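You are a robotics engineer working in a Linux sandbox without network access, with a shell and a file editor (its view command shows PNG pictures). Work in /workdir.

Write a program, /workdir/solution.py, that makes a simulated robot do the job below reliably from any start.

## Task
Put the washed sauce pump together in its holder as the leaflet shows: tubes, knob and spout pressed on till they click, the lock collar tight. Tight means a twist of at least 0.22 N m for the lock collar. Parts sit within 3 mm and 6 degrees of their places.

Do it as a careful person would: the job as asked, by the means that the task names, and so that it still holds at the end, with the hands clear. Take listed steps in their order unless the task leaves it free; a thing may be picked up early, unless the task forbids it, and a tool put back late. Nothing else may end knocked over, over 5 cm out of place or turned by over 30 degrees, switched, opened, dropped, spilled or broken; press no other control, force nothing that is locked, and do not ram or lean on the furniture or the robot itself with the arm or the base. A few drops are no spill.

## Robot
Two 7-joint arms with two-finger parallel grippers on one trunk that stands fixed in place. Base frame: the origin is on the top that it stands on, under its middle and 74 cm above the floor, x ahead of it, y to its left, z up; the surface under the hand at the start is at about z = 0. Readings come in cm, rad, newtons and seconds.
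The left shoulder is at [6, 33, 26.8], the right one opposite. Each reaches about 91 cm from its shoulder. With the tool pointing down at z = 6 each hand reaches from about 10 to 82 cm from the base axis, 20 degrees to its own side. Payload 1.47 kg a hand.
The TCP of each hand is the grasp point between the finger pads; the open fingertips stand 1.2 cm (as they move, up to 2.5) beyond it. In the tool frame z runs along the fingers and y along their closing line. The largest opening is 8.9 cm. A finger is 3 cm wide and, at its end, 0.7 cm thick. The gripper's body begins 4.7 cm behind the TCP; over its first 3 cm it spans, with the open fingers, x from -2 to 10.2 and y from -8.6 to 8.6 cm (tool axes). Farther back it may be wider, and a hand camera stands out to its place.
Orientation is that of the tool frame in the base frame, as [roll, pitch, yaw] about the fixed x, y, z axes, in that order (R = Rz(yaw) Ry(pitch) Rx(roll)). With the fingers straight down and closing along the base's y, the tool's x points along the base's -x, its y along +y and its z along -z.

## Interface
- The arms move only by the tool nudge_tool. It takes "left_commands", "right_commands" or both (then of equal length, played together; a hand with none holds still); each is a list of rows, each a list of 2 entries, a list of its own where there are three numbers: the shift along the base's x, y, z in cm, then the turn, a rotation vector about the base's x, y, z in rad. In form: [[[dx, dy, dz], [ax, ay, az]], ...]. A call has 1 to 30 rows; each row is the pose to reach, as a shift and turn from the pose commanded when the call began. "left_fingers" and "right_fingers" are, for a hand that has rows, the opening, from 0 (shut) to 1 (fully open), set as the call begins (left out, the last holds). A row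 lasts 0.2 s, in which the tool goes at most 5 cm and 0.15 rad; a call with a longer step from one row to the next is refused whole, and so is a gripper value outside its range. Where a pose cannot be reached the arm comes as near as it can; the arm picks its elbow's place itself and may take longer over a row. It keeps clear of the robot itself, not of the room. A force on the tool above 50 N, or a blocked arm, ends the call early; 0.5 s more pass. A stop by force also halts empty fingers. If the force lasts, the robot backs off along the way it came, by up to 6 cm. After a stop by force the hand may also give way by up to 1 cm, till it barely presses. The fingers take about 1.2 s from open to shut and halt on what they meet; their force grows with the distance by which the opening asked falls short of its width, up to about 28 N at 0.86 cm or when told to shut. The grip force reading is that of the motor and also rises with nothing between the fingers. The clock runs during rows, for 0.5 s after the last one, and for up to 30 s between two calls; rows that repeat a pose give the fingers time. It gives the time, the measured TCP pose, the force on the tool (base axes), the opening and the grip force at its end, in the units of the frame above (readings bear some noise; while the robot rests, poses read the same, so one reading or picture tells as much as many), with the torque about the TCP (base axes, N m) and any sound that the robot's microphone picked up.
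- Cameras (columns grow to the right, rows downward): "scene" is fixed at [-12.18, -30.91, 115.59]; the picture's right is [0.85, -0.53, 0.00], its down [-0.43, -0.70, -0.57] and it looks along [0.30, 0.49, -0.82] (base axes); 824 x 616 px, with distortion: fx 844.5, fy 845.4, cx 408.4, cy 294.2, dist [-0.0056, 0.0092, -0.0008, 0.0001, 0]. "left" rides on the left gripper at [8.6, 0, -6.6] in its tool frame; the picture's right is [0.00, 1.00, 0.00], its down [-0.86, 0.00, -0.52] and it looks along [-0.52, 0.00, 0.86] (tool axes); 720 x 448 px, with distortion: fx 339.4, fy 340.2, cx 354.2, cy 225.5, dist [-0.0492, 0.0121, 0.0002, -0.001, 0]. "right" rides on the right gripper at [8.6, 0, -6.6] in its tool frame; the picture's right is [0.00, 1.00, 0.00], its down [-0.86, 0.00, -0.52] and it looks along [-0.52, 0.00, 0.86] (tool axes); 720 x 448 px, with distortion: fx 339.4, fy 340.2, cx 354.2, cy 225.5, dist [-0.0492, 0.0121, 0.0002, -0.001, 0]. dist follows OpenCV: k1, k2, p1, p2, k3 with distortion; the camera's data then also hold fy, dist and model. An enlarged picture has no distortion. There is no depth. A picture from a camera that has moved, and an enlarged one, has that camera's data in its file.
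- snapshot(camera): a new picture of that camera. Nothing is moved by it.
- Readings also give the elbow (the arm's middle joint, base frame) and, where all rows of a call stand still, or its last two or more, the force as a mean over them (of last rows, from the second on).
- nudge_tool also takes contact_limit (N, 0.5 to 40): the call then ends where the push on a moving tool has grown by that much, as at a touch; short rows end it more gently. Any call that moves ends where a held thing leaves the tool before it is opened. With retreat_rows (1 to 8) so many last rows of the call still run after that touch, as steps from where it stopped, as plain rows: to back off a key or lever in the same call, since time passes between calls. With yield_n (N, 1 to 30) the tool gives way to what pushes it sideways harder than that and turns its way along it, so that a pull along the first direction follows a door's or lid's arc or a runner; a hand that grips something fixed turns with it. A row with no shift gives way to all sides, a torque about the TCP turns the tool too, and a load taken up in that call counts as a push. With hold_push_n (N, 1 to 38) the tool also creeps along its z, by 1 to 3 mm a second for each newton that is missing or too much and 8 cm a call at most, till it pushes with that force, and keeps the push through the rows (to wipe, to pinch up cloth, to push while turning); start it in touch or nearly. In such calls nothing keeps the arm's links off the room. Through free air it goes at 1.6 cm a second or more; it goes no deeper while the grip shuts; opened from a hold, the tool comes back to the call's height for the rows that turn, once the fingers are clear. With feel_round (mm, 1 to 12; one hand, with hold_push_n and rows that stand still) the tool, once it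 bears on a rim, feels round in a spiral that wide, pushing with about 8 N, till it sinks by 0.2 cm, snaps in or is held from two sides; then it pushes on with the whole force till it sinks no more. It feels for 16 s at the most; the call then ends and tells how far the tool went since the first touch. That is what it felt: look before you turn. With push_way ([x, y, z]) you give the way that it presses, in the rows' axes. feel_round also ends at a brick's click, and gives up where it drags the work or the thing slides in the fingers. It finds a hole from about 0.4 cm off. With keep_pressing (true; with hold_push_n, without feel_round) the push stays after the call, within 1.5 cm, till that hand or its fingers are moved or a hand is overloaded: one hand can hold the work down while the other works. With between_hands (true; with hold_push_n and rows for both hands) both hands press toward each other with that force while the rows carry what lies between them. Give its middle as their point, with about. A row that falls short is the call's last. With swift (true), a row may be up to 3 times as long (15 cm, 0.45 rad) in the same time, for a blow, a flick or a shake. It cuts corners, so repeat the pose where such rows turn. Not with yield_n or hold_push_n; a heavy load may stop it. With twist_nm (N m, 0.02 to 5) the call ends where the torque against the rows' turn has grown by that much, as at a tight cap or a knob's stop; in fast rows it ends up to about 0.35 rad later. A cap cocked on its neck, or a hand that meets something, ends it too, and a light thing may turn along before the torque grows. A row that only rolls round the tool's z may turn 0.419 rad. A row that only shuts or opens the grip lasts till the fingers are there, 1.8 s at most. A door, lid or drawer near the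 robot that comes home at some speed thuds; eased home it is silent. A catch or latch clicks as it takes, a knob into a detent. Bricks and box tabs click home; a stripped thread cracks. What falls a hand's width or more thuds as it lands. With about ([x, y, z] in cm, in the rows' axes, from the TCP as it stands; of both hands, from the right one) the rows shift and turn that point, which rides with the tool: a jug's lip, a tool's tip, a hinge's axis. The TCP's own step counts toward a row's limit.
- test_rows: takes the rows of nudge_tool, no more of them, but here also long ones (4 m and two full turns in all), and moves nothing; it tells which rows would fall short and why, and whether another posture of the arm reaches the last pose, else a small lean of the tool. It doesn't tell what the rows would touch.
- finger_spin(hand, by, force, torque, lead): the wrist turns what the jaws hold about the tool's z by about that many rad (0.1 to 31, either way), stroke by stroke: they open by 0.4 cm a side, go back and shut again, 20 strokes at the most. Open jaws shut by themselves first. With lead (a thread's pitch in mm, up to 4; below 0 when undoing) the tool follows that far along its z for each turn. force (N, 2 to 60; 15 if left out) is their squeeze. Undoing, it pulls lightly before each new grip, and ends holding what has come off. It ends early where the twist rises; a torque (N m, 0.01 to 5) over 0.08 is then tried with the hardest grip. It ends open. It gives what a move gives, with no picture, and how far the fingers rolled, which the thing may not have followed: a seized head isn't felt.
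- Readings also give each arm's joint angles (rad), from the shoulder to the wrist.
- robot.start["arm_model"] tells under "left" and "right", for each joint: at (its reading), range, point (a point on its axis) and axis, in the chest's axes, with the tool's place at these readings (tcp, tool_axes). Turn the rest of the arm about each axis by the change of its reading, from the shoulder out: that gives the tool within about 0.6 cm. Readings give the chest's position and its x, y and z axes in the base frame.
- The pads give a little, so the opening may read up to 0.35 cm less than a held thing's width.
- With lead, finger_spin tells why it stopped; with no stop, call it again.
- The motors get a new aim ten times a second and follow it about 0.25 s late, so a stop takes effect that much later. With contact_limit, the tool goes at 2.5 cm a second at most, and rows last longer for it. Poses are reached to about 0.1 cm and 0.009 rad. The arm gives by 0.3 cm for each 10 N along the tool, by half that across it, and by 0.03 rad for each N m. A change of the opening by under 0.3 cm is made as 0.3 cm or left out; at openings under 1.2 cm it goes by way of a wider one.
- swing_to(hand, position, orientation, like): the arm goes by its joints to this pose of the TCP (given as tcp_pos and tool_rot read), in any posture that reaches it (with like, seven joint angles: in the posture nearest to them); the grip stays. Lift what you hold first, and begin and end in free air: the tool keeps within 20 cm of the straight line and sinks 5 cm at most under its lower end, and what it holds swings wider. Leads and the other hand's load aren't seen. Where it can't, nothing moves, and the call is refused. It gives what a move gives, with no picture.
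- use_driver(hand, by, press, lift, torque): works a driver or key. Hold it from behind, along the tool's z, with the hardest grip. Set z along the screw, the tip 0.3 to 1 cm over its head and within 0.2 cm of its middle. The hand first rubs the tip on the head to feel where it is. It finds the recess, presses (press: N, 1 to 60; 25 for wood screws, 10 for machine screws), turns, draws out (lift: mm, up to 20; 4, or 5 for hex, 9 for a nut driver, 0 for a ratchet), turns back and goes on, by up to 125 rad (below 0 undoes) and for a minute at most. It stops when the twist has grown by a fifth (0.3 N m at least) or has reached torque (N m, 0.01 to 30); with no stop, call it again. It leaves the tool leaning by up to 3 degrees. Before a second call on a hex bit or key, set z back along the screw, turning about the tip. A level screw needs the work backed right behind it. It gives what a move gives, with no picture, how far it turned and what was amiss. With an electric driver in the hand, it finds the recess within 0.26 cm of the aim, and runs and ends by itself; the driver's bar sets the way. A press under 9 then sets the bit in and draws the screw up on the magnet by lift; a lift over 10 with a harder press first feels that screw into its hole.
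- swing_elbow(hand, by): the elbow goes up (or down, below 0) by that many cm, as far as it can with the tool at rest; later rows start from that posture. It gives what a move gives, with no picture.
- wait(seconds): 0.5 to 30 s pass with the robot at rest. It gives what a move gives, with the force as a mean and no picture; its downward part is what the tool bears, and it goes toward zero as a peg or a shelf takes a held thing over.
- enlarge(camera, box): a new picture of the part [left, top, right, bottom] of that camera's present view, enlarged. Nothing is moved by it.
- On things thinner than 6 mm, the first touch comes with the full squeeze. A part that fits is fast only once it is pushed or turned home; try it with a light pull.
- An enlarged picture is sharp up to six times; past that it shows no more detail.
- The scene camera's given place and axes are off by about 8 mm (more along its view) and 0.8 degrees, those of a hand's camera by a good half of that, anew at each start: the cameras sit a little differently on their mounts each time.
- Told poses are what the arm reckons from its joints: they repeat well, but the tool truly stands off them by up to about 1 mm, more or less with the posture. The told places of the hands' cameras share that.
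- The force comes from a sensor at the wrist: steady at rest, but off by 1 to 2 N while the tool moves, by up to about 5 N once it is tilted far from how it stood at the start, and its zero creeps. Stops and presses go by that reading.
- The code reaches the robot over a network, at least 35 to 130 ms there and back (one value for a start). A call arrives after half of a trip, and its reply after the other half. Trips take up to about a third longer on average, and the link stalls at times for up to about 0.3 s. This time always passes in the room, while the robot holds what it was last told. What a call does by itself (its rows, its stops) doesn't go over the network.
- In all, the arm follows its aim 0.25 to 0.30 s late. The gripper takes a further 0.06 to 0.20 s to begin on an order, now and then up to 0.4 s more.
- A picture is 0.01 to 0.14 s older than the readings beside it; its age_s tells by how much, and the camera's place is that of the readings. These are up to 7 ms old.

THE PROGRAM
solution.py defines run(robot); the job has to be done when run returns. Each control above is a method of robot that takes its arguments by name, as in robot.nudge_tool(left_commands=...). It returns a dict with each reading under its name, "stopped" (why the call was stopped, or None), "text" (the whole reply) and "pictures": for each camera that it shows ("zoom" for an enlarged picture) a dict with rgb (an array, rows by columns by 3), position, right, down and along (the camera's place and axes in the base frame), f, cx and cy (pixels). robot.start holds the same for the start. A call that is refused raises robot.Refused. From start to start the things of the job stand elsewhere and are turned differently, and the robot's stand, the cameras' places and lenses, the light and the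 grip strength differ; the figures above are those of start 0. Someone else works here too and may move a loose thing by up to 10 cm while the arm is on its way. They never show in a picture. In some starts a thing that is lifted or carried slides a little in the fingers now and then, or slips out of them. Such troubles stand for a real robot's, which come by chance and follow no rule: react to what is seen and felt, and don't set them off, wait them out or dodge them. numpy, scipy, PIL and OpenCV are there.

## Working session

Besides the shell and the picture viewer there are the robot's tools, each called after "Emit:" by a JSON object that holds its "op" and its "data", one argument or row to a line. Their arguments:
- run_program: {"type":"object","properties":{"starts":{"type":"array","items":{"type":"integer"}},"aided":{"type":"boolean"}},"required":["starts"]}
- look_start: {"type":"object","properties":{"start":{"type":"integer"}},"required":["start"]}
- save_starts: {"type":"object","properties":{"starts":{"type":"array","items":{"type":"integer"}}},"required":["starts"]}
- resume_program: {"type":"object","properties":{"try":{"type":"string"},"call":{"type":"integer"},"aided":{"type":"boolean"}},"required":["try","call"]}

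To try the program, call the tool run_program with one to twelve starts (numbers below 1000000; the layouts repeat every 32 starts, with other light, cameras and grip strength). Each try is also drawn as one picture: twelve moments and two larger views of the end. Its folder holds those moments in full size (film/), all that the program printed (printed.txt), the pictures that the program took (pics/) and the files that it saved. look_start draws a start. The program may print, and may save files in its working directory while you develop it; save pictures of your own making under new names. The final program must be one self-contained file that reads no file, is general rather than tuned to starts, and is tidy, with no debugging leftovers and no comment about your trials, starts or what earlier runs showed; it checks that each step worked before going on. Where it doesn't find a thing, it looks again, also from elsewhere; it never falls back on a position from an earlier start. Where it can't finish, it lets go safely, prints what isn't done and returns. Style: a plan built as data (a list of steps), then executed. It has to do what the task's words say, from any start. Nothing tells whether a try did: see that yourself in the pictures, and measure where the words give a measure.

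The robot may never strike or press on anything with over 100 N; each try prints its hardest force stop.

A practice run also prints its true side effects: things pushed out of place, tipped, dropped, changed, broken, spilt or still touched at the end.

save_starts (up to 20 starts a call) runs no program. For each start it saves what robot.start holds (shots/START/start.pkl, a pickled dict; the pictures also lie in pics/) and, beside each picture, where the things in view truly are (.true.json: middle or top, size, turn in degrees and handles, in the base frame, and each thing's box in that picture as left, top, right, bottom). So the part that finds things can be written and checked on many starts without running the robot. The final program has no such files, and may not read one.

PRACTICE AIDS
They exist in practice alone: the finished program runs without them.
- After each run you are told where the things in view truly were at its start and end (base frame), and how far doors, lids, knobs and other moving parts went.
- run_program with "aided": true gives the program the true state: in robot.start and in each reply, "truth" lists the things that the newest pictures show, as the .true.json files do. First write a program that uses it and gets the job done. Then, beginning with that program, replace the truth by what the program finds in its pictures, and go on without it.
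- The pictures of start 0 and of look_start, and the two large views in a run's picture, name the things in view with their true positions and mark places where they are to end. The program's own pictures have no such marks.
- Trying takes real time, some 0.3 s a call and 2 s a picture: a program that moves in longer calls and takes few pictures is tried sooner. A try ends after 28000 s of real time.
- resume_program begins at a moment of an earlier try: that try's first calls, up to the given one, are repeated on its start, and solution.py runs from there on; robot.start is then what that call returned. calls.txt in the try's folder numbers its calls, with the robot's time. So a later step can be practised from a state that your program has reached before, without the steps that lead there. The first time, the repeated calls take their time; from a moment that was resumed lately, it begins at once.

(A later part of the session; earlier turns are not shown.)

```bash
cd /workdir && wc -l src/*.py && cat src/a_*.py src/b_*.py src/c_*.py
```

```text
   131 src/a_geometry.py
   261 src/b_shapes.py
   390 src/c_arm.py
   377 src/d_vision.py
   233 src/e_scene.py
   461 src/f_handling.py
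   408 src/g_building.py
    31 src/h_plan.py
  2292 total
"""Puts the sauce pump together in its holder.

The job is the list PLAN at the end of the file.  Things are found by fitting their known
shapes to the hand cameras' pictures, grasps and ways are checked against a height map of
what was found, and every step is checked before the next one begins.
Lengths are in cm, angles in rad, forces in N; poses are 4 x 4 matrices in the base frame.
"""
import functools
import itertools
from collections import Counter
from dataclasses import dataclass

import cv2
import numpy as np
from scipy.spatial import ConvexHull
from scipy.spatial.transform import Rotation

cv2.setNumThreads(1)
UP = np.array([0.0, 0.0, 1.0])
RANDOM = np.random.default_rng(0)
ROUND = np.radians(np.arange(0, 360, 15))


class Trouble(Exception):
    """A try at something did not work."""


# ---------------------------------------------------------------- poses

def unit(v):
    v = np.asarray(v)
    return v / (np.sqrt(np.einsum("...k,...k", v, v))[..., None] + 1e-9)


def rotation(vector):
    return Rotation.from_rotvec(np.reshape(vector, (-1, 3))).as_matrix().reshape(np.shape(vector) + (3,))


def turn_between(A, B):
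    """The rotation vector that takes the orientation of A to that of B."""
    return Rotation.from_matrix(B[..., :3, :3] @ np.swapaxes(A[..., :3, :3], -1, -2)).as_rotvec()


def pose(position=(0, 0, 0), axes=np.eye(3)):
    position, axes = np.asarray(position, float), np.asarray(axes, float)
    T = np.zeros(np.broadcast_shapes(position.shape[:-1], axes.shape[:-2]) + (4, 4))
    T[..., :3, :3], T[..., :3, 3], T[..., 3, 3] = axes, position, 1
    return T


def inverse(T):
    return np.linalg.inv(T)


def apply(T, points):
    """Points (m, 3) under one pose or under a stack of poses."""
    return points @ np.swapaxes(T[..., :3, :3], -1, -2) + T[..., None, :3, 3]


def local(T, points):
    """Points in the frame of a pose."""
    return (points - T[:3, 3]) @ T[:3, :3]


def shifted(T, shift):
    return pose(T[..., :3, 3] + shift, T[..., :3, :3])


def turned(T, vector, about):
    """The pose turned by a rotation vector about a point."""
    R = rotation(vector)
    return pose(about + (R @ (T[..., :3, 3] - about)[..., None])[..., 0], R @ T[..., :3, :3])


def spin(angle):
    return rotation(np.multiply.outer(angle, UP))


def downward(yaw):
    """Tool axes with the fingers straight down and the camera toward the azimuth yaw."""
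    return spin(yaw) @ np.diag([1.0, -1.0, -1.0])


def wrap(angle):
    return (angle + np.pi) % (2 * np.pi) - np.pi


def azimuth(v):
    return np.arctan2(v[..., 1], v[..., 0])


def lean(T):
    """The angle between a pose's z axis and the vertical."""
    return np.arccos(np.clip(T[..., 2, 2], -1, 1))


def tipping(a, b):
    """The shortest rotation vector from the direction a to the direction b."""
    return unit(np.cross(a, b) + [1e-7, 0, 0]) * np.arccos(np.clip(np.sum(a * b, -1, keepdims=True), -1, 1))


def steps(a, b, spacing):
    return np.linspace(a, b, 1 + max(1, int(np.ceil(np.linalg.norm(np.subtract(b, a)) / spacing))))


def middles(a, b, spacing):
    marks = steps(a, b, spacing)
    return (marks[1:] + marks[:-1]) / 2


def circle(radius, spacing):
    """Unit vectors round z, as many as put points of that radius `spacing` apart."""
    angle = middles(0, 2 * np.pi, min(spacing / max(radius, 1e-3), 0.4))
    return np.c_[np.cos(angle), np.sin(angle), 0 * angle]


def largest(v):
    return np.maximum(np.maximum(v[..., 0], v[..., 1]), v[..., 2])


def corners_of(points):
    return points[ConvexHull(points).vertices]


def scatter(points, count):
    """So many of the points, spread evenly."""
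    chosen, apart = [], np.linalg.norm(points - points.mean(0), axis=1)
    for k in range(count):
        chosen.append(points[apart.argmax()])
        apart = np.minimum(apart if k else np.inf, np.linalg.norm(points - chosen[-1], axis=1))
    return np.array(chosen)


# ---------------------------------------------------------------- shapes

EDGE_SPACING = 0.3
MARCH = middles(0, 1, 0.05)[:, None]      # where a ray is sampled on its way through a solid's box


class Lathe:
    """A body of revolution round z, given as rows of (z, outer radius, bore radius)."""

    def __init__(self, rows, colour=None, frame=pose()):
        self.z, self.outer, self.bore = np.array(rows, float).T
        self.z = self.z + 1e-6 * np.arange(len(rows))
        self.colour, self.frame = colour, frame
        reach = self.outer.max()
        self.low, self.high = np.array([-reach, -reach, self.z[0]]), np.array([reach, reach, self.z[-1]])
        loop = np.r_[np.c_[self.outer, self.z], np.c_[self.bore, self.z][::-1]]
        self.loop = loop[np.linalg.norm(loop - np.roll(loop, 1, 0), axis=1) > 1e-3]

    def depth(self, p):
        """Positive inside the body."""
        r, z = np.hypot(p[..., 0], p[..., 1]), p[..., 2]
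        bore = np.interp(z, self.z, self.bore)
        return np.minimum.reduce([np.interp(z, self.z, self.outer) - r, np.where(bore > 0, r - bore, 1),
                                  z - self.z[0], self.z[-1] - z])

    def skin(self, spacing):
        """Points of the surface and their normals."""
        found = []
        for a, b in zip(self.loop, np.roll(self.loop, -1, 0)):
            dr, dz = unit(b - a)
            for r, z in steps(a, b, spacing) if a[0] + b[0] > 0 else ():
                out = circle(r, spacing)
                found.append(np.stack([r * out + z * UP, dz * out - dr * UP], 1))
        return np.concatenate(found)

    def creases(self):
        """Points of the sharp edges: place, tangent and the normals of the two faces."""
        found = []
        for a, (r, z), b in zip(np.roll(self.loop, 1, 0), self.loop, np.roll(self.loop, -1, 0)):
            before, after = unit([r, z] - a), unit(b - [r, z])
            if r > 0 and before @ after < 0.85 and before[0] * after[1] > before[1] * after[0]:
                out = circle(r, EDGE_SPACING)
                found.append(np.stack([r * out + z * UP, np.cross(UP, out), before[1] * out - before[0] * UP,
                                       after[1] * out - after[0] * UP], 1))
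        return found

    def limbs(self):
        """Points of the axis where the wall is a cylinder: place, axis and signed radius."""
        return [(*z * UP, *UP, side * r) for r, r1, z0, z1 in zip(self.outer, self.outer[1:], self.z, self.z[1:])
                if r == r1 and z1 - z0 > 0.5 for z in middles(z0, z1, EDGE_SPACING) for side in (-1, 1)]


class Ball(Lathe):
    def __init__(self, radius, colour):
        angle = np.linspace(0, np.pi, 13)
        super().__init__(np.c_[radius * (1 - np.cos(angle)), radius * np.sin(angle).round(6), 0 * angle], colour)
        self.radius = radius

    def limbs(self):
        return [(*self.radius * UP, *way, self.radius) for way in circle(self.radius, EDGE_SPACING / 2)]


class Block:
    """A box between two corners, with round holes (x, radius) along z."""

    def __init__(self, low, high, colour=None, frame=pose(), holes=()):
        self.low, self.high = np.minimum(low, high).astype(float), np.maximum(low, high).astype(float)
        self.colour, self.frame, self.holes = colour, frame, holes

    def depth(self, p):
        walls = [np.hypot(p[..., 0] - x, p[..., 1]) - r for x, r in self.holes]
        return np.minimum.reduce([-largest(np.maximum(self.low - p, p - self.high))] + walls)

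    def skin(self, spacing):
        found = []
        for k, (side, corner) in itertools.product(range(3), ((-1, self.low), (1, self.high))):
            marks = [[corner[k]] if j == k else steps(self.low[j], self.high[j], spacing) for j in range(3)]
            p = np.stack(np.meshgrid(*marks), -1).reshape(-1, 3)
            found.append(np.stack([p, 0 * p + side * np.eye(3)[k]], 1)[self.depth(p) > -1e-6])
        return np.concatenate(found)

    def creases(self):
        found, axes, ends = [], np.eye(3), {-1: self.low, 1: self.high}
        for (i, j, k), a, b in itertools.product(((0, 1, 2), (1, 2, 0), (2, 0, 1)), ends, ends):
            along = middles(self.low[k], self.high[k], max(1.5 * EDGE_SPACING, np.ptp([self.low[k], self.high[k]]) / 40))
            p = ends[a][i] * axes[i] + ends[b][j] * axes[j] + np.outer(along, axes[k])
            found.append(np.stack(np.broadcast_arrays(p, axes[k], a * axes[i], b * axes[j]), 1))
        for (x, r), side in itertools.product(self.holes, ends):
            out = circle(r, EDGE_SPACING)
            p = r * out + [x, 0, ends[side][2]]
            found.append(np.stack(np.broadcast_arrays(p, np.cross(UP, out), -out, side * UP), 1))
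        return found

    def limbs(self):
        return []


class Shape:
    """A rigid thing made of solids."""

    def __init__(self, *solids):
        self.solids, self.skins = solids, {}
        creases, limbs = [np.zeros((0, 4, 3))], [np.zeros((0, 7))]
        for solid in solids:
            R, p = solid.frame[:3, :3], solid.frame[:3, 3]
            creases += [crease @ R.T + np.outer([1, 0, 0, 0], p) for crease in solid.creases()]
            limb = np.reshape(solid.limbs(), (-1, 7))
            limbs.append(np.c_[limb[:, :3] @ R.T + p, limb[:, 3:6] @ R.T, limb[:, 6]])
        self.creases, self.limbs = (RANDOM.permutation(np.concatenate(found)).astype(np.float32)
                                    for found in (creases, limbs))
        self.edge_count = len(self.creases) + len(self.limbs)
        self.paints = [(s.colour, RANDOM.choice(apply(s.frame, s.skin(0.3)[:, 0]), 18).astype(np.float32))
                       for s in solids if s.colour]
        self.middle = (self.skin(1.0).min(0) + self.skin(1.0).max(0)) / 2
        self.reach = np.linalg.norm(self.skin(1.0) - self.middle, axis=1).max()

    def skin(self, spacing):
        """Points of the surface."""
        if spacing not in self.skins:
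            self.skins[spacing] = np.concatenate([apply(s.frame, s.skin(spacing)[:, 0]) for s in self.solids])
        return self.skins[spacing]

    def depth(self, p):
        return np.max([s.depth(local(s.frame, p)) for s in self.solids], 0)

    def outline(self, eye, count=np.inf):
        """So many edge points as seen from eyes (n, 3): places, tangents and whether they face the eye."""
        share = min(1, count / self.edge_count)
        crease, limb = (points[:round(share * len(points))] for points in (self.creases, self.limbs))
        faces = [eye @ crease[:, k].T - np.sum(crease[:, 0] * crease[:, k], 1) for k in (2, 3)]
        sight = eye[:, None] - limb[:, :3]
        across = np.cross(limb[:, 3:6], sight)
        apart = np.sqrt(np.einsum("ijk,ijk->ij", across, across))[..., None] + 1e-6
        across, sight = across / apart, unit(sight)
        rim = limb[:, :3] + limb[:, 6:] * across * (1 + np.minimum(0.5 * (limb[:, 6:] / apart) ** 2, 0.03))
        places = np.concatenate([np.broadcast_to(crease[:, 0], (len(eye), len(crease), 3)), rim], 1)
        tangents = np.concatenate([np.broadcast_to(crease[:, 1], (len(eye), len(crease), 3)),
                                   np.cross(sight, across)], 1)
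        return places, tangents, np.c_[np.maximum(*faces) > 0, np.ones(rim.shape[:2], bool)]

    def trace(self, eye, rays, limit=np.inf):
        """How many of their lengths rays from the eye go until they meet this shape."""
        met = np.full(len(rays), np.inf)
        for solid in self.solids:
            start, ways = local(solid.frame, eye), rays @ solid.frame[:3, :3] + 1e-9
            a, b = (solid.low - start) / ways, (solid.high - start) / ways
            enter, leave = largest(np.minimum(a, b)).clip(0), -largest(-np.maximum(a, b)).clip(-limit)
            hit = np.flatnonzero(leave > enter)
            if len(hit):
                along = enter[hit] + MARCH * (leave - enter)[hit]
                inside = solid.depth(start + along[..., None] * ways[hit]) > 0.025
                met[hit] = np.minimum(met[hit], np.where(inside, along, np.inf).min(0))
        return met


def post(x, y, rows, colour=None):
    return Lathe(rows, colour, pose((x, y, 0)))


def rod(start, end, radius, colour=None):
    way = np.subtract(end, start)
    return Lathe([(0, radius, 0), (np.linalg.norm(way), radius, 0)], colour,
                 pose(start, rotation(tipping(UP, unit(way)))))


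# A part's frame lies in the middle of its lower end, with z up as it is built in.  The
# station's frame lies on the table under the foot's middle, with y toward the rack.
BIG, SMALL = (0.0, 2.0), (0.0, -3.0)
RACK = 0.8         # the height of the rack's top
LEAFLET_FACE = pose(axes=rotation([0, np.radians(20), 0]))
SHAPES = {
    "ball": Shape(Ball(0.65, "red")),
    "barrel": Shape(Lathe([(0, 1.8, 1.5), (7.7, 1.8, 1.5), (7.7, 2.2, 1.5), (7.9, 2.2, 1.5), (7.9, 1.8, 1.5),
                           (9.9, 1.8, 1.5)], "steel")),
    "tube": Shape(Lathe([(0, 1.4, 1.15), (2.0, 1.4, 1.15), (2.5, 0.8, 0.6), (7.6, 0.8, 0.6), (7.6, 1.2, 0.6),
                         (7.9, 1.2, 0.6), (7.9, 0.8, 0.6), (12, 0.8, 0.6)], "steel")),
    "spring": Shape(Lathe([(0, 1.2, 1.03), (4.5, 1.2, 1.03)], "coil")),
    "plunger": Shape(Lathe([(0, 1.0, 0), (0.2, 1.45, 0), (1.2, 1.45, 0)], "yellow"),
                     Lathe([(1.2, 0.5, 0), (9.85, 0.5, 0), (10, 0.36, 0)], "steel")),
    "cover": Shape(Block((-6, -2.8, 0), (6, 2.8, 0.8), "black", holes=((-2, 1.88), (3, 0.88)))),
    "collar": Shape(Lathe([(0, 2.3, 1.85), (1.3, 2.3, 1.85), (1.3, 2.3, 0.6), (1.7, 2.3, 0.6)], "steel")),
    "ring": Shape(Lathe([(0, 1.3, 0.64), (1.2, 1.3, 0.64)], "green")),
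    "knob": Shape(Lathe([(0, 1.1, 0.5), (1.6, 1.1, 0.5), (1.6, 1.9, 0), (2.5, 1.9, 0), (2.74, 1.3, 0),
                         (2.9, 0, 0)], "red")),
    "spout": Shape(Lathe([(0, 1.4, 0.85), (1.5, 1.4, 0.85), (1.5, 1.4, 0), (2.78, 1.4, 0), (3.1, 1.1, 0)], "black"),
                   rod((1.4, 0, 2.2), (5.7, 0, 2.2), 0.45, "steel"), rod((5.7, 0, 2.2), (6.7, 0, 1.05), 0.45, "steel")),
    "foot": Shape(Block((-2.47, -4.93, 0.4), (2.47, 4.93, 2.5)),
                  post(*BIG, [(2.6, 1.44, 0.83), (3.98, 1.44, 0.83), (4.1, 1.33, 0.83)]),
                  post(*SMALL, [(2.6, 1.09, 0.83), (3.98, 1.09, 0.83), (4.1, 0.97, 0.83)])),
    "station": Shape(Block((-4.05, -7.05, 0), (4.05, 7.05, 0.4), "blue"),
                     Block((-3.05, -5.55, 0.4), (3.05, 5.55, 1.8), "blue"),
                     Block((-7.5, 12.5, 0), (17.5, 27.5, 0.8), "blue"),
                     post(6.5, 16, [(0.8, 1.9, 1.55), (2.3, 1.9, 1.55)]), post(6.5, 24, [(0.8, 0.65, 0), (2.3, 0.65, 0)]),
                     post(14.5, 16, [(0.8, 1.1, 0), (2.3, 1.1, 0)]), post(14.5, 24, [(0.8, 1.1, 0), (2.3, 1.1, 0)]),
                     Block((9.6, 4, 0), (16.4, 5, 1.3)), Block((9.6, -5, 0), (16.4, -4, 1.3)),
                     Block((12.1, -4, 0), (13.9, 4, 0.25))),
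    "plates": Shape(Block((-4.04, -7.05, 0), (4.04, 7.05, 0.2), "blue"), Block((-7.5, 12.5, 0), (17.5, 27.5, 0.66), "blue")),
< truncated lines 341-480 >
...ulder = self.pivots[0]
        self.sign = np.sign(self.shoulder[1])
        link = LINK_BALLS[:, 0].astype(int)
        stretched = inverse(self.frames(np.zeros((1, 7)))[0, link])
        centres = apply(stretched, (self.shoulder + LINK_BALLS[:, 1:4] * [1, self.sign, 1])[:, None])[:, 0]
        self.centres = np.r_[centres, apply(self.tcp, HAND_BALLS[:, :3])]
        self.link, self.radii = np.r_[link, [8] * len(HAND_BALLS)], np.r_[LINK_BALLS[:, 4], HAND_BALLS[:, 3]]
        self.pairs = np.nonzero(self.link[:, None] + 3 <= self.link)
        self.aim = self.tool        # the pose last commanded
        self.load = None            # the thing held, with its pose in the tool frame
        self.load_width = 0.0
        self.tare()

    # -- readings

    def read(self, name):
        return np.array(self.rig.readings[f"{self.side}_{name}"])

    @property
    def tool(self):
        return pose(self.read("tcp_pos"), Rotation.from_euler("xyz", self.read("tool_rot")).as_matrix())

    @property
    def joints(self):
        return self.read("joint angles")

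    @property
    def width(self):
        return float(self.read("grip_width"))

    def tare(self):
        """Takes the present force and torque as those with nothing touched."""
        self.free_force, self.free_torque = self.read("force"), self.read("wrist_torque")

    @property
    def force(self):
        return self.read("force") - self.free_force

    @property
    def torque(self):
        return self.read("wrist_torque") - self.free_torque

    @property
    def held(self):
        """The thing in the hand, with its pose in the base frame."""
        return Thing(self.load.kind, self.tool @ self.load.T)

    @property
    def load_gone(self):
        return self.load is not None and self.width < self.load_width - 0.35

    @property
    def pace(self):
        return PACES[self.load is not None]

    @property
    def hand(self):
        return Hand(self.width, self.load.points(1.0)) if self.load else Hand(self.width)

    # -- kinematics

    def frames(self, q):
        """For postures (n, 7), how the base and each link have moved from the model's posture."""
        angle = (q - self.at)[..., None, None]
        R = np.eye(3) + np.sin(angle) * self.crosses + (1 - np.cos(angle)) * (self.crosses @ self.crosses)
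        moves = pose(self.pivots - (R @ self.pivots[..., None])[..., 0], R)
        frames = np.tile(np.eye(4), (len(q), 8, 1, 1))
        for j in range(7):
            frames[:, j + 1] = frames[:, j] @ moves[:, j]
        return frames

    def solve(self, goals, q, rounds):
        """Postures near q for tool poses, and by how much they miss them."""
        for _ in range(rounds):
            frames = self.frames(q)
            tool, R = frames[:, 7] @ self.tcp, frames[:, :7, :3, :3]
            axes = (R @ self.axes[..., None])[..., 0]
            pivots = (R @ self.pivots[..., None])[..., 0] + frames[:, :7, :3, 3]
            error = np.c_[(goals[..., :3, 3] - tool[:, :3, 3]) / 30, turn_between(tool, goals)]
            J = np.concatenate([np.cross(axes, tool[:, None, :3, 3] - pivots) / 30, axes], 2)
            change = (J @ np.linalg.solve(np.swapaxes(J, 1, 2) @ J + 5e-4 * np.eye(6), error[..., None]))[..., 0]
            change /= np.maximum(1, np.abs(change).max(1, keepdims=True) / 0.6)
            q = np.clip(q + change, self.lowest + 0.06, self.highest - 0.06)
        return q, np.linalg.norm(error, axis=1)

    def balls(self, q):
        frames = self.frames(q)[:, np.minimum(self.link, 7)]
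        return (frames[..., :3, :3] @ self.centres[..., None])[..., 0] + frames[..., :3, 3]

    def room(self, q, relief):
        """For postures, the least distance of the arm from itself, the rest of the robot and the things."""
        balls, (i, j) = self.balls(q), self.pairs
        own = np.linalg.norm(balls[:, i] - balls[:, j], axis=2) - self.radii[i] - self.radii[j]
        others, radii = self.rig.balls_beside(self)
        beside = np.linalg.norm(balls[:, 6:, None] - others, axis=3) - self.radii[6:, None] - radii
        links = (self.link > 1) & (self.link < 8)
        above = balls[:, links, 2] - self.radii[links] - relief.top(balls[:, links], 6.0)
        return np.minimum.reduce([own.min(1), beside.min((1, 2)), above.min(1)])

    def polar(self, tools):
        """Tool poses as distance from the shoulder, azimuth, height, roll and a vector of tilt."""
        out, tilt = tools[:, :3, 3] - self.shoulder, tipping(-UP, tools[:, :3, 2])
        around = azimuth(out)
        roll = wrap(azimuth((rotation(-tilt) @ tools[:, :3, :1])[..., 0]) - around)
        return np.c_[np.hypot(out[:, 0], out[:, 1]), around, tools[:, 2, 3], roll,
                     (spin(-around) @ tilt[..., None])[..., 0]]

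    def from_polar(self, k):
        places = self.shoulder * [1, 1, 0] + np.c_[k[:, 0] * np.cos(k[:, 1]), k[:, 0] * np.sin(k[:, 1]), k[:, 2]]
        return pose(places, spin(k[:, 1]) @ rotation(k[:, 4:]) @ downward(k[:, 3]))

    def present_polar(self):
        """The commanded pose in polar form, with the roll counted as the wrist is wound."""
        k, wound = self.polar(self.aim[None])[0], self.sign * self.joints[6]
        k[3] = wound + wrap(k[3] - wound)
        return k

    def gates(self, k):
        """For polar poses, the like ones high over the table, and the plain postures there."""
        hang = max(0, self.load.points(1.0)[:, 2].max() - 2.5) if self.load else 0
        gates = np.clip(k, [29, -3, GATE + hang, -2.7, 0, 0, 0], [42, 3, GATE + hang, 2.7, 0, 0, 0])
        seeds = [0, -0.5, 0, 2.2, 0, 1.35, 0] + self.sign * gates[:, [1, 0, 0, 0, 0, 0, 3]] * [-1, 0, 0, 0, 0, 0, 1]
        return gates, self.solve(self.from_polar(gates), seeds, 4)[0]

    def approaches(self, goals, relief):
        """For tool poses, what it costs to reach them from their gates, and the postures in which that ends."""
        ends = self.polar(goals)
        gates, q = self.gates(ends)
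        for part in (0.2, 0.4, 0.6, 0.8, 0.9):
            q = self.solve(self.from_polar(gates + part * (ends - gates)), q, 2)[0]
        q, miss = self.solve(goals, q, 5)
        room, slack = self.room(q, relief), np.minimum(q - self.lowest, self.highest - q)
        cost = 0.6 * (4 - room).clip(0) + 4 * (0.35 - slack).clip(0).sum(1) + 3 * (0.4 - q[:, 5]).clip(0)
        return np.where((miss < 5e-3) & (room > 0.8) & (q[:, 5] > 0.15) & (slack[:, 6] > 0.09), cost, np.inf), q

    def follow(self, path, relief):
        """The posture in which the arm would end a path of tool poses, or None if it cannot follow."""
        passed = [self.joints]
        for goal in path:
            q, miss = self.solve(goal[None], passed[-1][None], 4)
            if miss[0] > 0.08 or np.abs(q[0] - passed[-1]).max() > 0.7:
                return None
            passed.append(q[0])
        room = self.room(np.array(passed), relief)
        return passed[-1] if room.min() > min(0.5, room[0] - 0.5) else None

    # -- paths

    def line(self, start, *ends):
        """Tool poses a row apart along straight lines."""
        path = []
        for end in ends:
            shift, turn = end[:3, 3] - start[:3, 3], turn_between(start, end)
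            parts = steps(0, 1, 1 / max(np.linalg.norm(shift) / self.pace, np.linalg.norm(turn) / 0.13, 1))[1:, None]
            path.extend(pose(start[:3, 3] + parts * shift, rotation(parts * turn) @ start[:3, :3]))
            start = end
        return path

    def crossing(self, end, relief, floor):
        """A path to a polar pose: up, round the shoulder over everything and no lower than floor, and down."""
        start = self.present_polar()
        change = end - start
        rows = max(np.linalg.norm([change[0], change[1] * max(start[0], end[0]), change[2]]) / self.pace,
                   (np.hypot(change[1] + change[3], np.linalg.norm(change[4:]))
                    + abs(change[1]) * max(np.linalg.norm(start[4:]), np.linalg.norm(end[4:]))) / 0.13, 1)
        arc = self.from_polar(start + steps(0, 1, 1 / rows)[:, None] * change)
        goal, points = arc[-1].copy(), apply(arc, self.hand.bulk)
        needed = arc[:, 2, 3] + np.maximum(2 - relief.gap(points, 2.6), floor - points[..., 2].min(1))
        rising, falling = np.maximum.accumulate(needed), np.maximum.accumulate(needed[::-1])[::-1]
        apart = np.abs(np.arange(len(arc))[:, None] - np.arange(len(arc))).clip(1) - 1
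        arc[:, 2, 3] = np.maximum(arc[:, 2, 3], (np.minimum(rising, falling) - 0.57 * self.pace * apart).max(1))
        return self.line(self.aim, *arc, goal)

    # -- moves

    def rows(self, path):
        path = np.array(path)
        return np.stack([path[:, :3, 3] - self.aim[:3, 3], turn_between(self.aim, path)], 1).tolist()

    def can_run(self, path):
        path = path[::-1][::1 + (len(path) - 1) // 30][::-1]
        try:
            reply = self.rig.robot.test_rows(**{f"{self.side}_commands": self.rows(path)})
        except self.rig.robot.Refused:
            return False
        return "every row is in reach" in reply["text"]

    def run(self, path, width=None, **options):
        """Plays tool poses as rows; gives the reason if they were stopped."""
        if width is not None:
            options[f"{self.side}_fingers"] = float(np.clip(width / WIDEST, 0, 1))
        for first in range(0, len(path), 30):
            part = path[first:first + 30]
            reply = self.rig.call("nudge_tool", **{f"{self.side}_commands": self.rows(part)}, **options)
            stopped = reply["stopped"] or (any("out of reach" in name for name in reply) and "out of reach")
            self.aim = self.tool if stopped else part[-1]
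            self.check_load()
            if stopped:
                return stopped
        return None

    def move(self, *ends, **options):
        return self.run(self.line(self.aim, *ends), **options)

    def travel(self, path):
        """Plays a path through free air."""
        stopped = self.run(path)
        if stopped:
            raise Trouble(f"the {self.side} arm was stopped: {stopped}")

    def check_load(self):
        if self.load_gone:
            raise Trouble(f"the {self.load.kind} left the fingers")

    def fingers(self, width):
        self.run([self.aim], width)

    def settle(self, goal):
        """Takes out most of what the tool stands aside of a pose."""
        error = (goal - self.tool)[:3, 3]
        if np.linalg.norm(error[:2]) > 0.08:
            self.move(shifted(self.aim, 0.55 * error))

    def sink(self, goal, stride, limit):
        """Goes to a pose in short rows, up to a touch; gives the reason if it was stopped."""
        return self.run(list(pose(steps(self.aim[:3, 3], goal[:3, 3], stride)[1:], goal[:3, :3])), contact_limit=limit)

    def push(self, limit, depth, stride):
        """Presses straight down bit by bit, giving way to sideways forces, up to a force or a depth or a snap."""
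        hold = self.tool[:3, 3]
        for _ in range(int((limit / STIFFNESS + depth) / stride) + 4):
            if self.force[2] > limit or self.tool[2, 3] < hold[2] - depth:
                break
            hold += GIVE * self.force * [1, 1, 0]
            aside = (0.6 * (hold - self.tool[:3, 3]) + GIVE * self.force) * [1, 1, 0]
            if self.run([shifted(self.aim, aside - stride * UP)] * 3) or "snap" in self.rig.heard[-1]:
                break

    def relax(self):
        """Takes the push off without moving what is held."""
        self.move(shifted(self.aim, (self.tool - self.aim)[:3, 3] + 0.03 * UP))

    def rise(self, height):
        if height > 0.1:
            self.move(shifted(self.aim, height * UP))

    def cross(self, end, relief, onward=(), floor=0.0, like=None):
        """Goes to a polar pose if the arm can go on from there, and would end in a posture like the given one."""
        path = self.crossing(end, relief, floor)
        q = self.follow([*path, *onward], relief)
        if q is None or (like is not None and np.abs(q - like).max() > (1.5 if self.load else 0.75)):
            return False
        if not self.can_run([*path, *onward]):
            return False
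        self.travel(path)
        return True

    def go(self, goal, relief, then=(), floor=0.0, opening=None):
        """Takes the tool to a pose from which it can go on through the poses `then`; False if it cannot."""
        costs, postures = self.approaches(np.array([goal, *then]), relief)
        if costs.max() == np.inf:
            return False
        if opening is not None and abs(opening - self.width) > 0.2:
            self.rise(floor + 2.5 - self.aim[2, 3])
            self.fingers(opening)
        end, onward = self.polar(goal[None])[0], self.line(goal, *then)
        return (self.cross(end, relief, onward, floor, postures[-1])
                or (self.swing(end, relief) and self.cross(end, relief, onward, floor)))

    def swing(self, end, relief):
        """Rises and goes by the joints to the gate of a polar pose; False if that is not safe or not possible."""
        (here, there), (_, q) = self.gates(np.array([self.present_polar(), end]))
        if not self.cross(here, relief):
            self.rise(here[2] - self.aim[2, 3])
        tools = self.frames(np.linspace(self.joints, q, 25))[:, 7] @ self.tcp
        if relief.gap(apply(tools, self.hand.bulk), 2.6).min() < 1.5:
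            return False
        return self.swing_to(q)

    def swing_to(self, q):
        """Goes by the joints to a posture; False if that is not possible."""
        goal = self.frames(q[None])[0, 7] @ self.tcp
        try:
            reply = self.rig.call("swing_to", hand=self.side, position=goal[:3, 3].tolist(), like=q.tolist(),
                                  orientation=Rotation.from_matrix(goal[:3, :3]).as_euler("xyz").tolist())
        except Trouble:
            return False
        self.aim = self.tool if reply["stopped"] else goal
        self.check_load()
        return not reply["stopped"]


class Rig:
    """The robot with its latest readings."""

    def __init__(self, robot):
        self.robot, self.readings = robot, dict(robot.start)
        self.left, self.right = Arm(self, "left"), Arm(self, "right")
        self.first_pictures, self.heard = robot.start["pictures"], []

    def call(self, name, **arguments):
        try:
            reply = getattr(self.robot, name)(**arguments)
        except self.robot.Refused as refusal:
            raise Trouble(f"{name} was refused: {refusal}") from None
        self.readings.update(reply)
        self.heard.append(str(reply.get("heard") or ""))
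        return reply

    def balls_beside(self, arm):
        """Centres and radii of balls round the other arm and the pole."""
        other = self.right if arm is self.left else self.left
        return np.r_[other.balls(other.joints[None])[0], POLE_BALLS[:, :3]], np.r_[other.radii + BERTH, POLE_BALLS[:, 3]]
```

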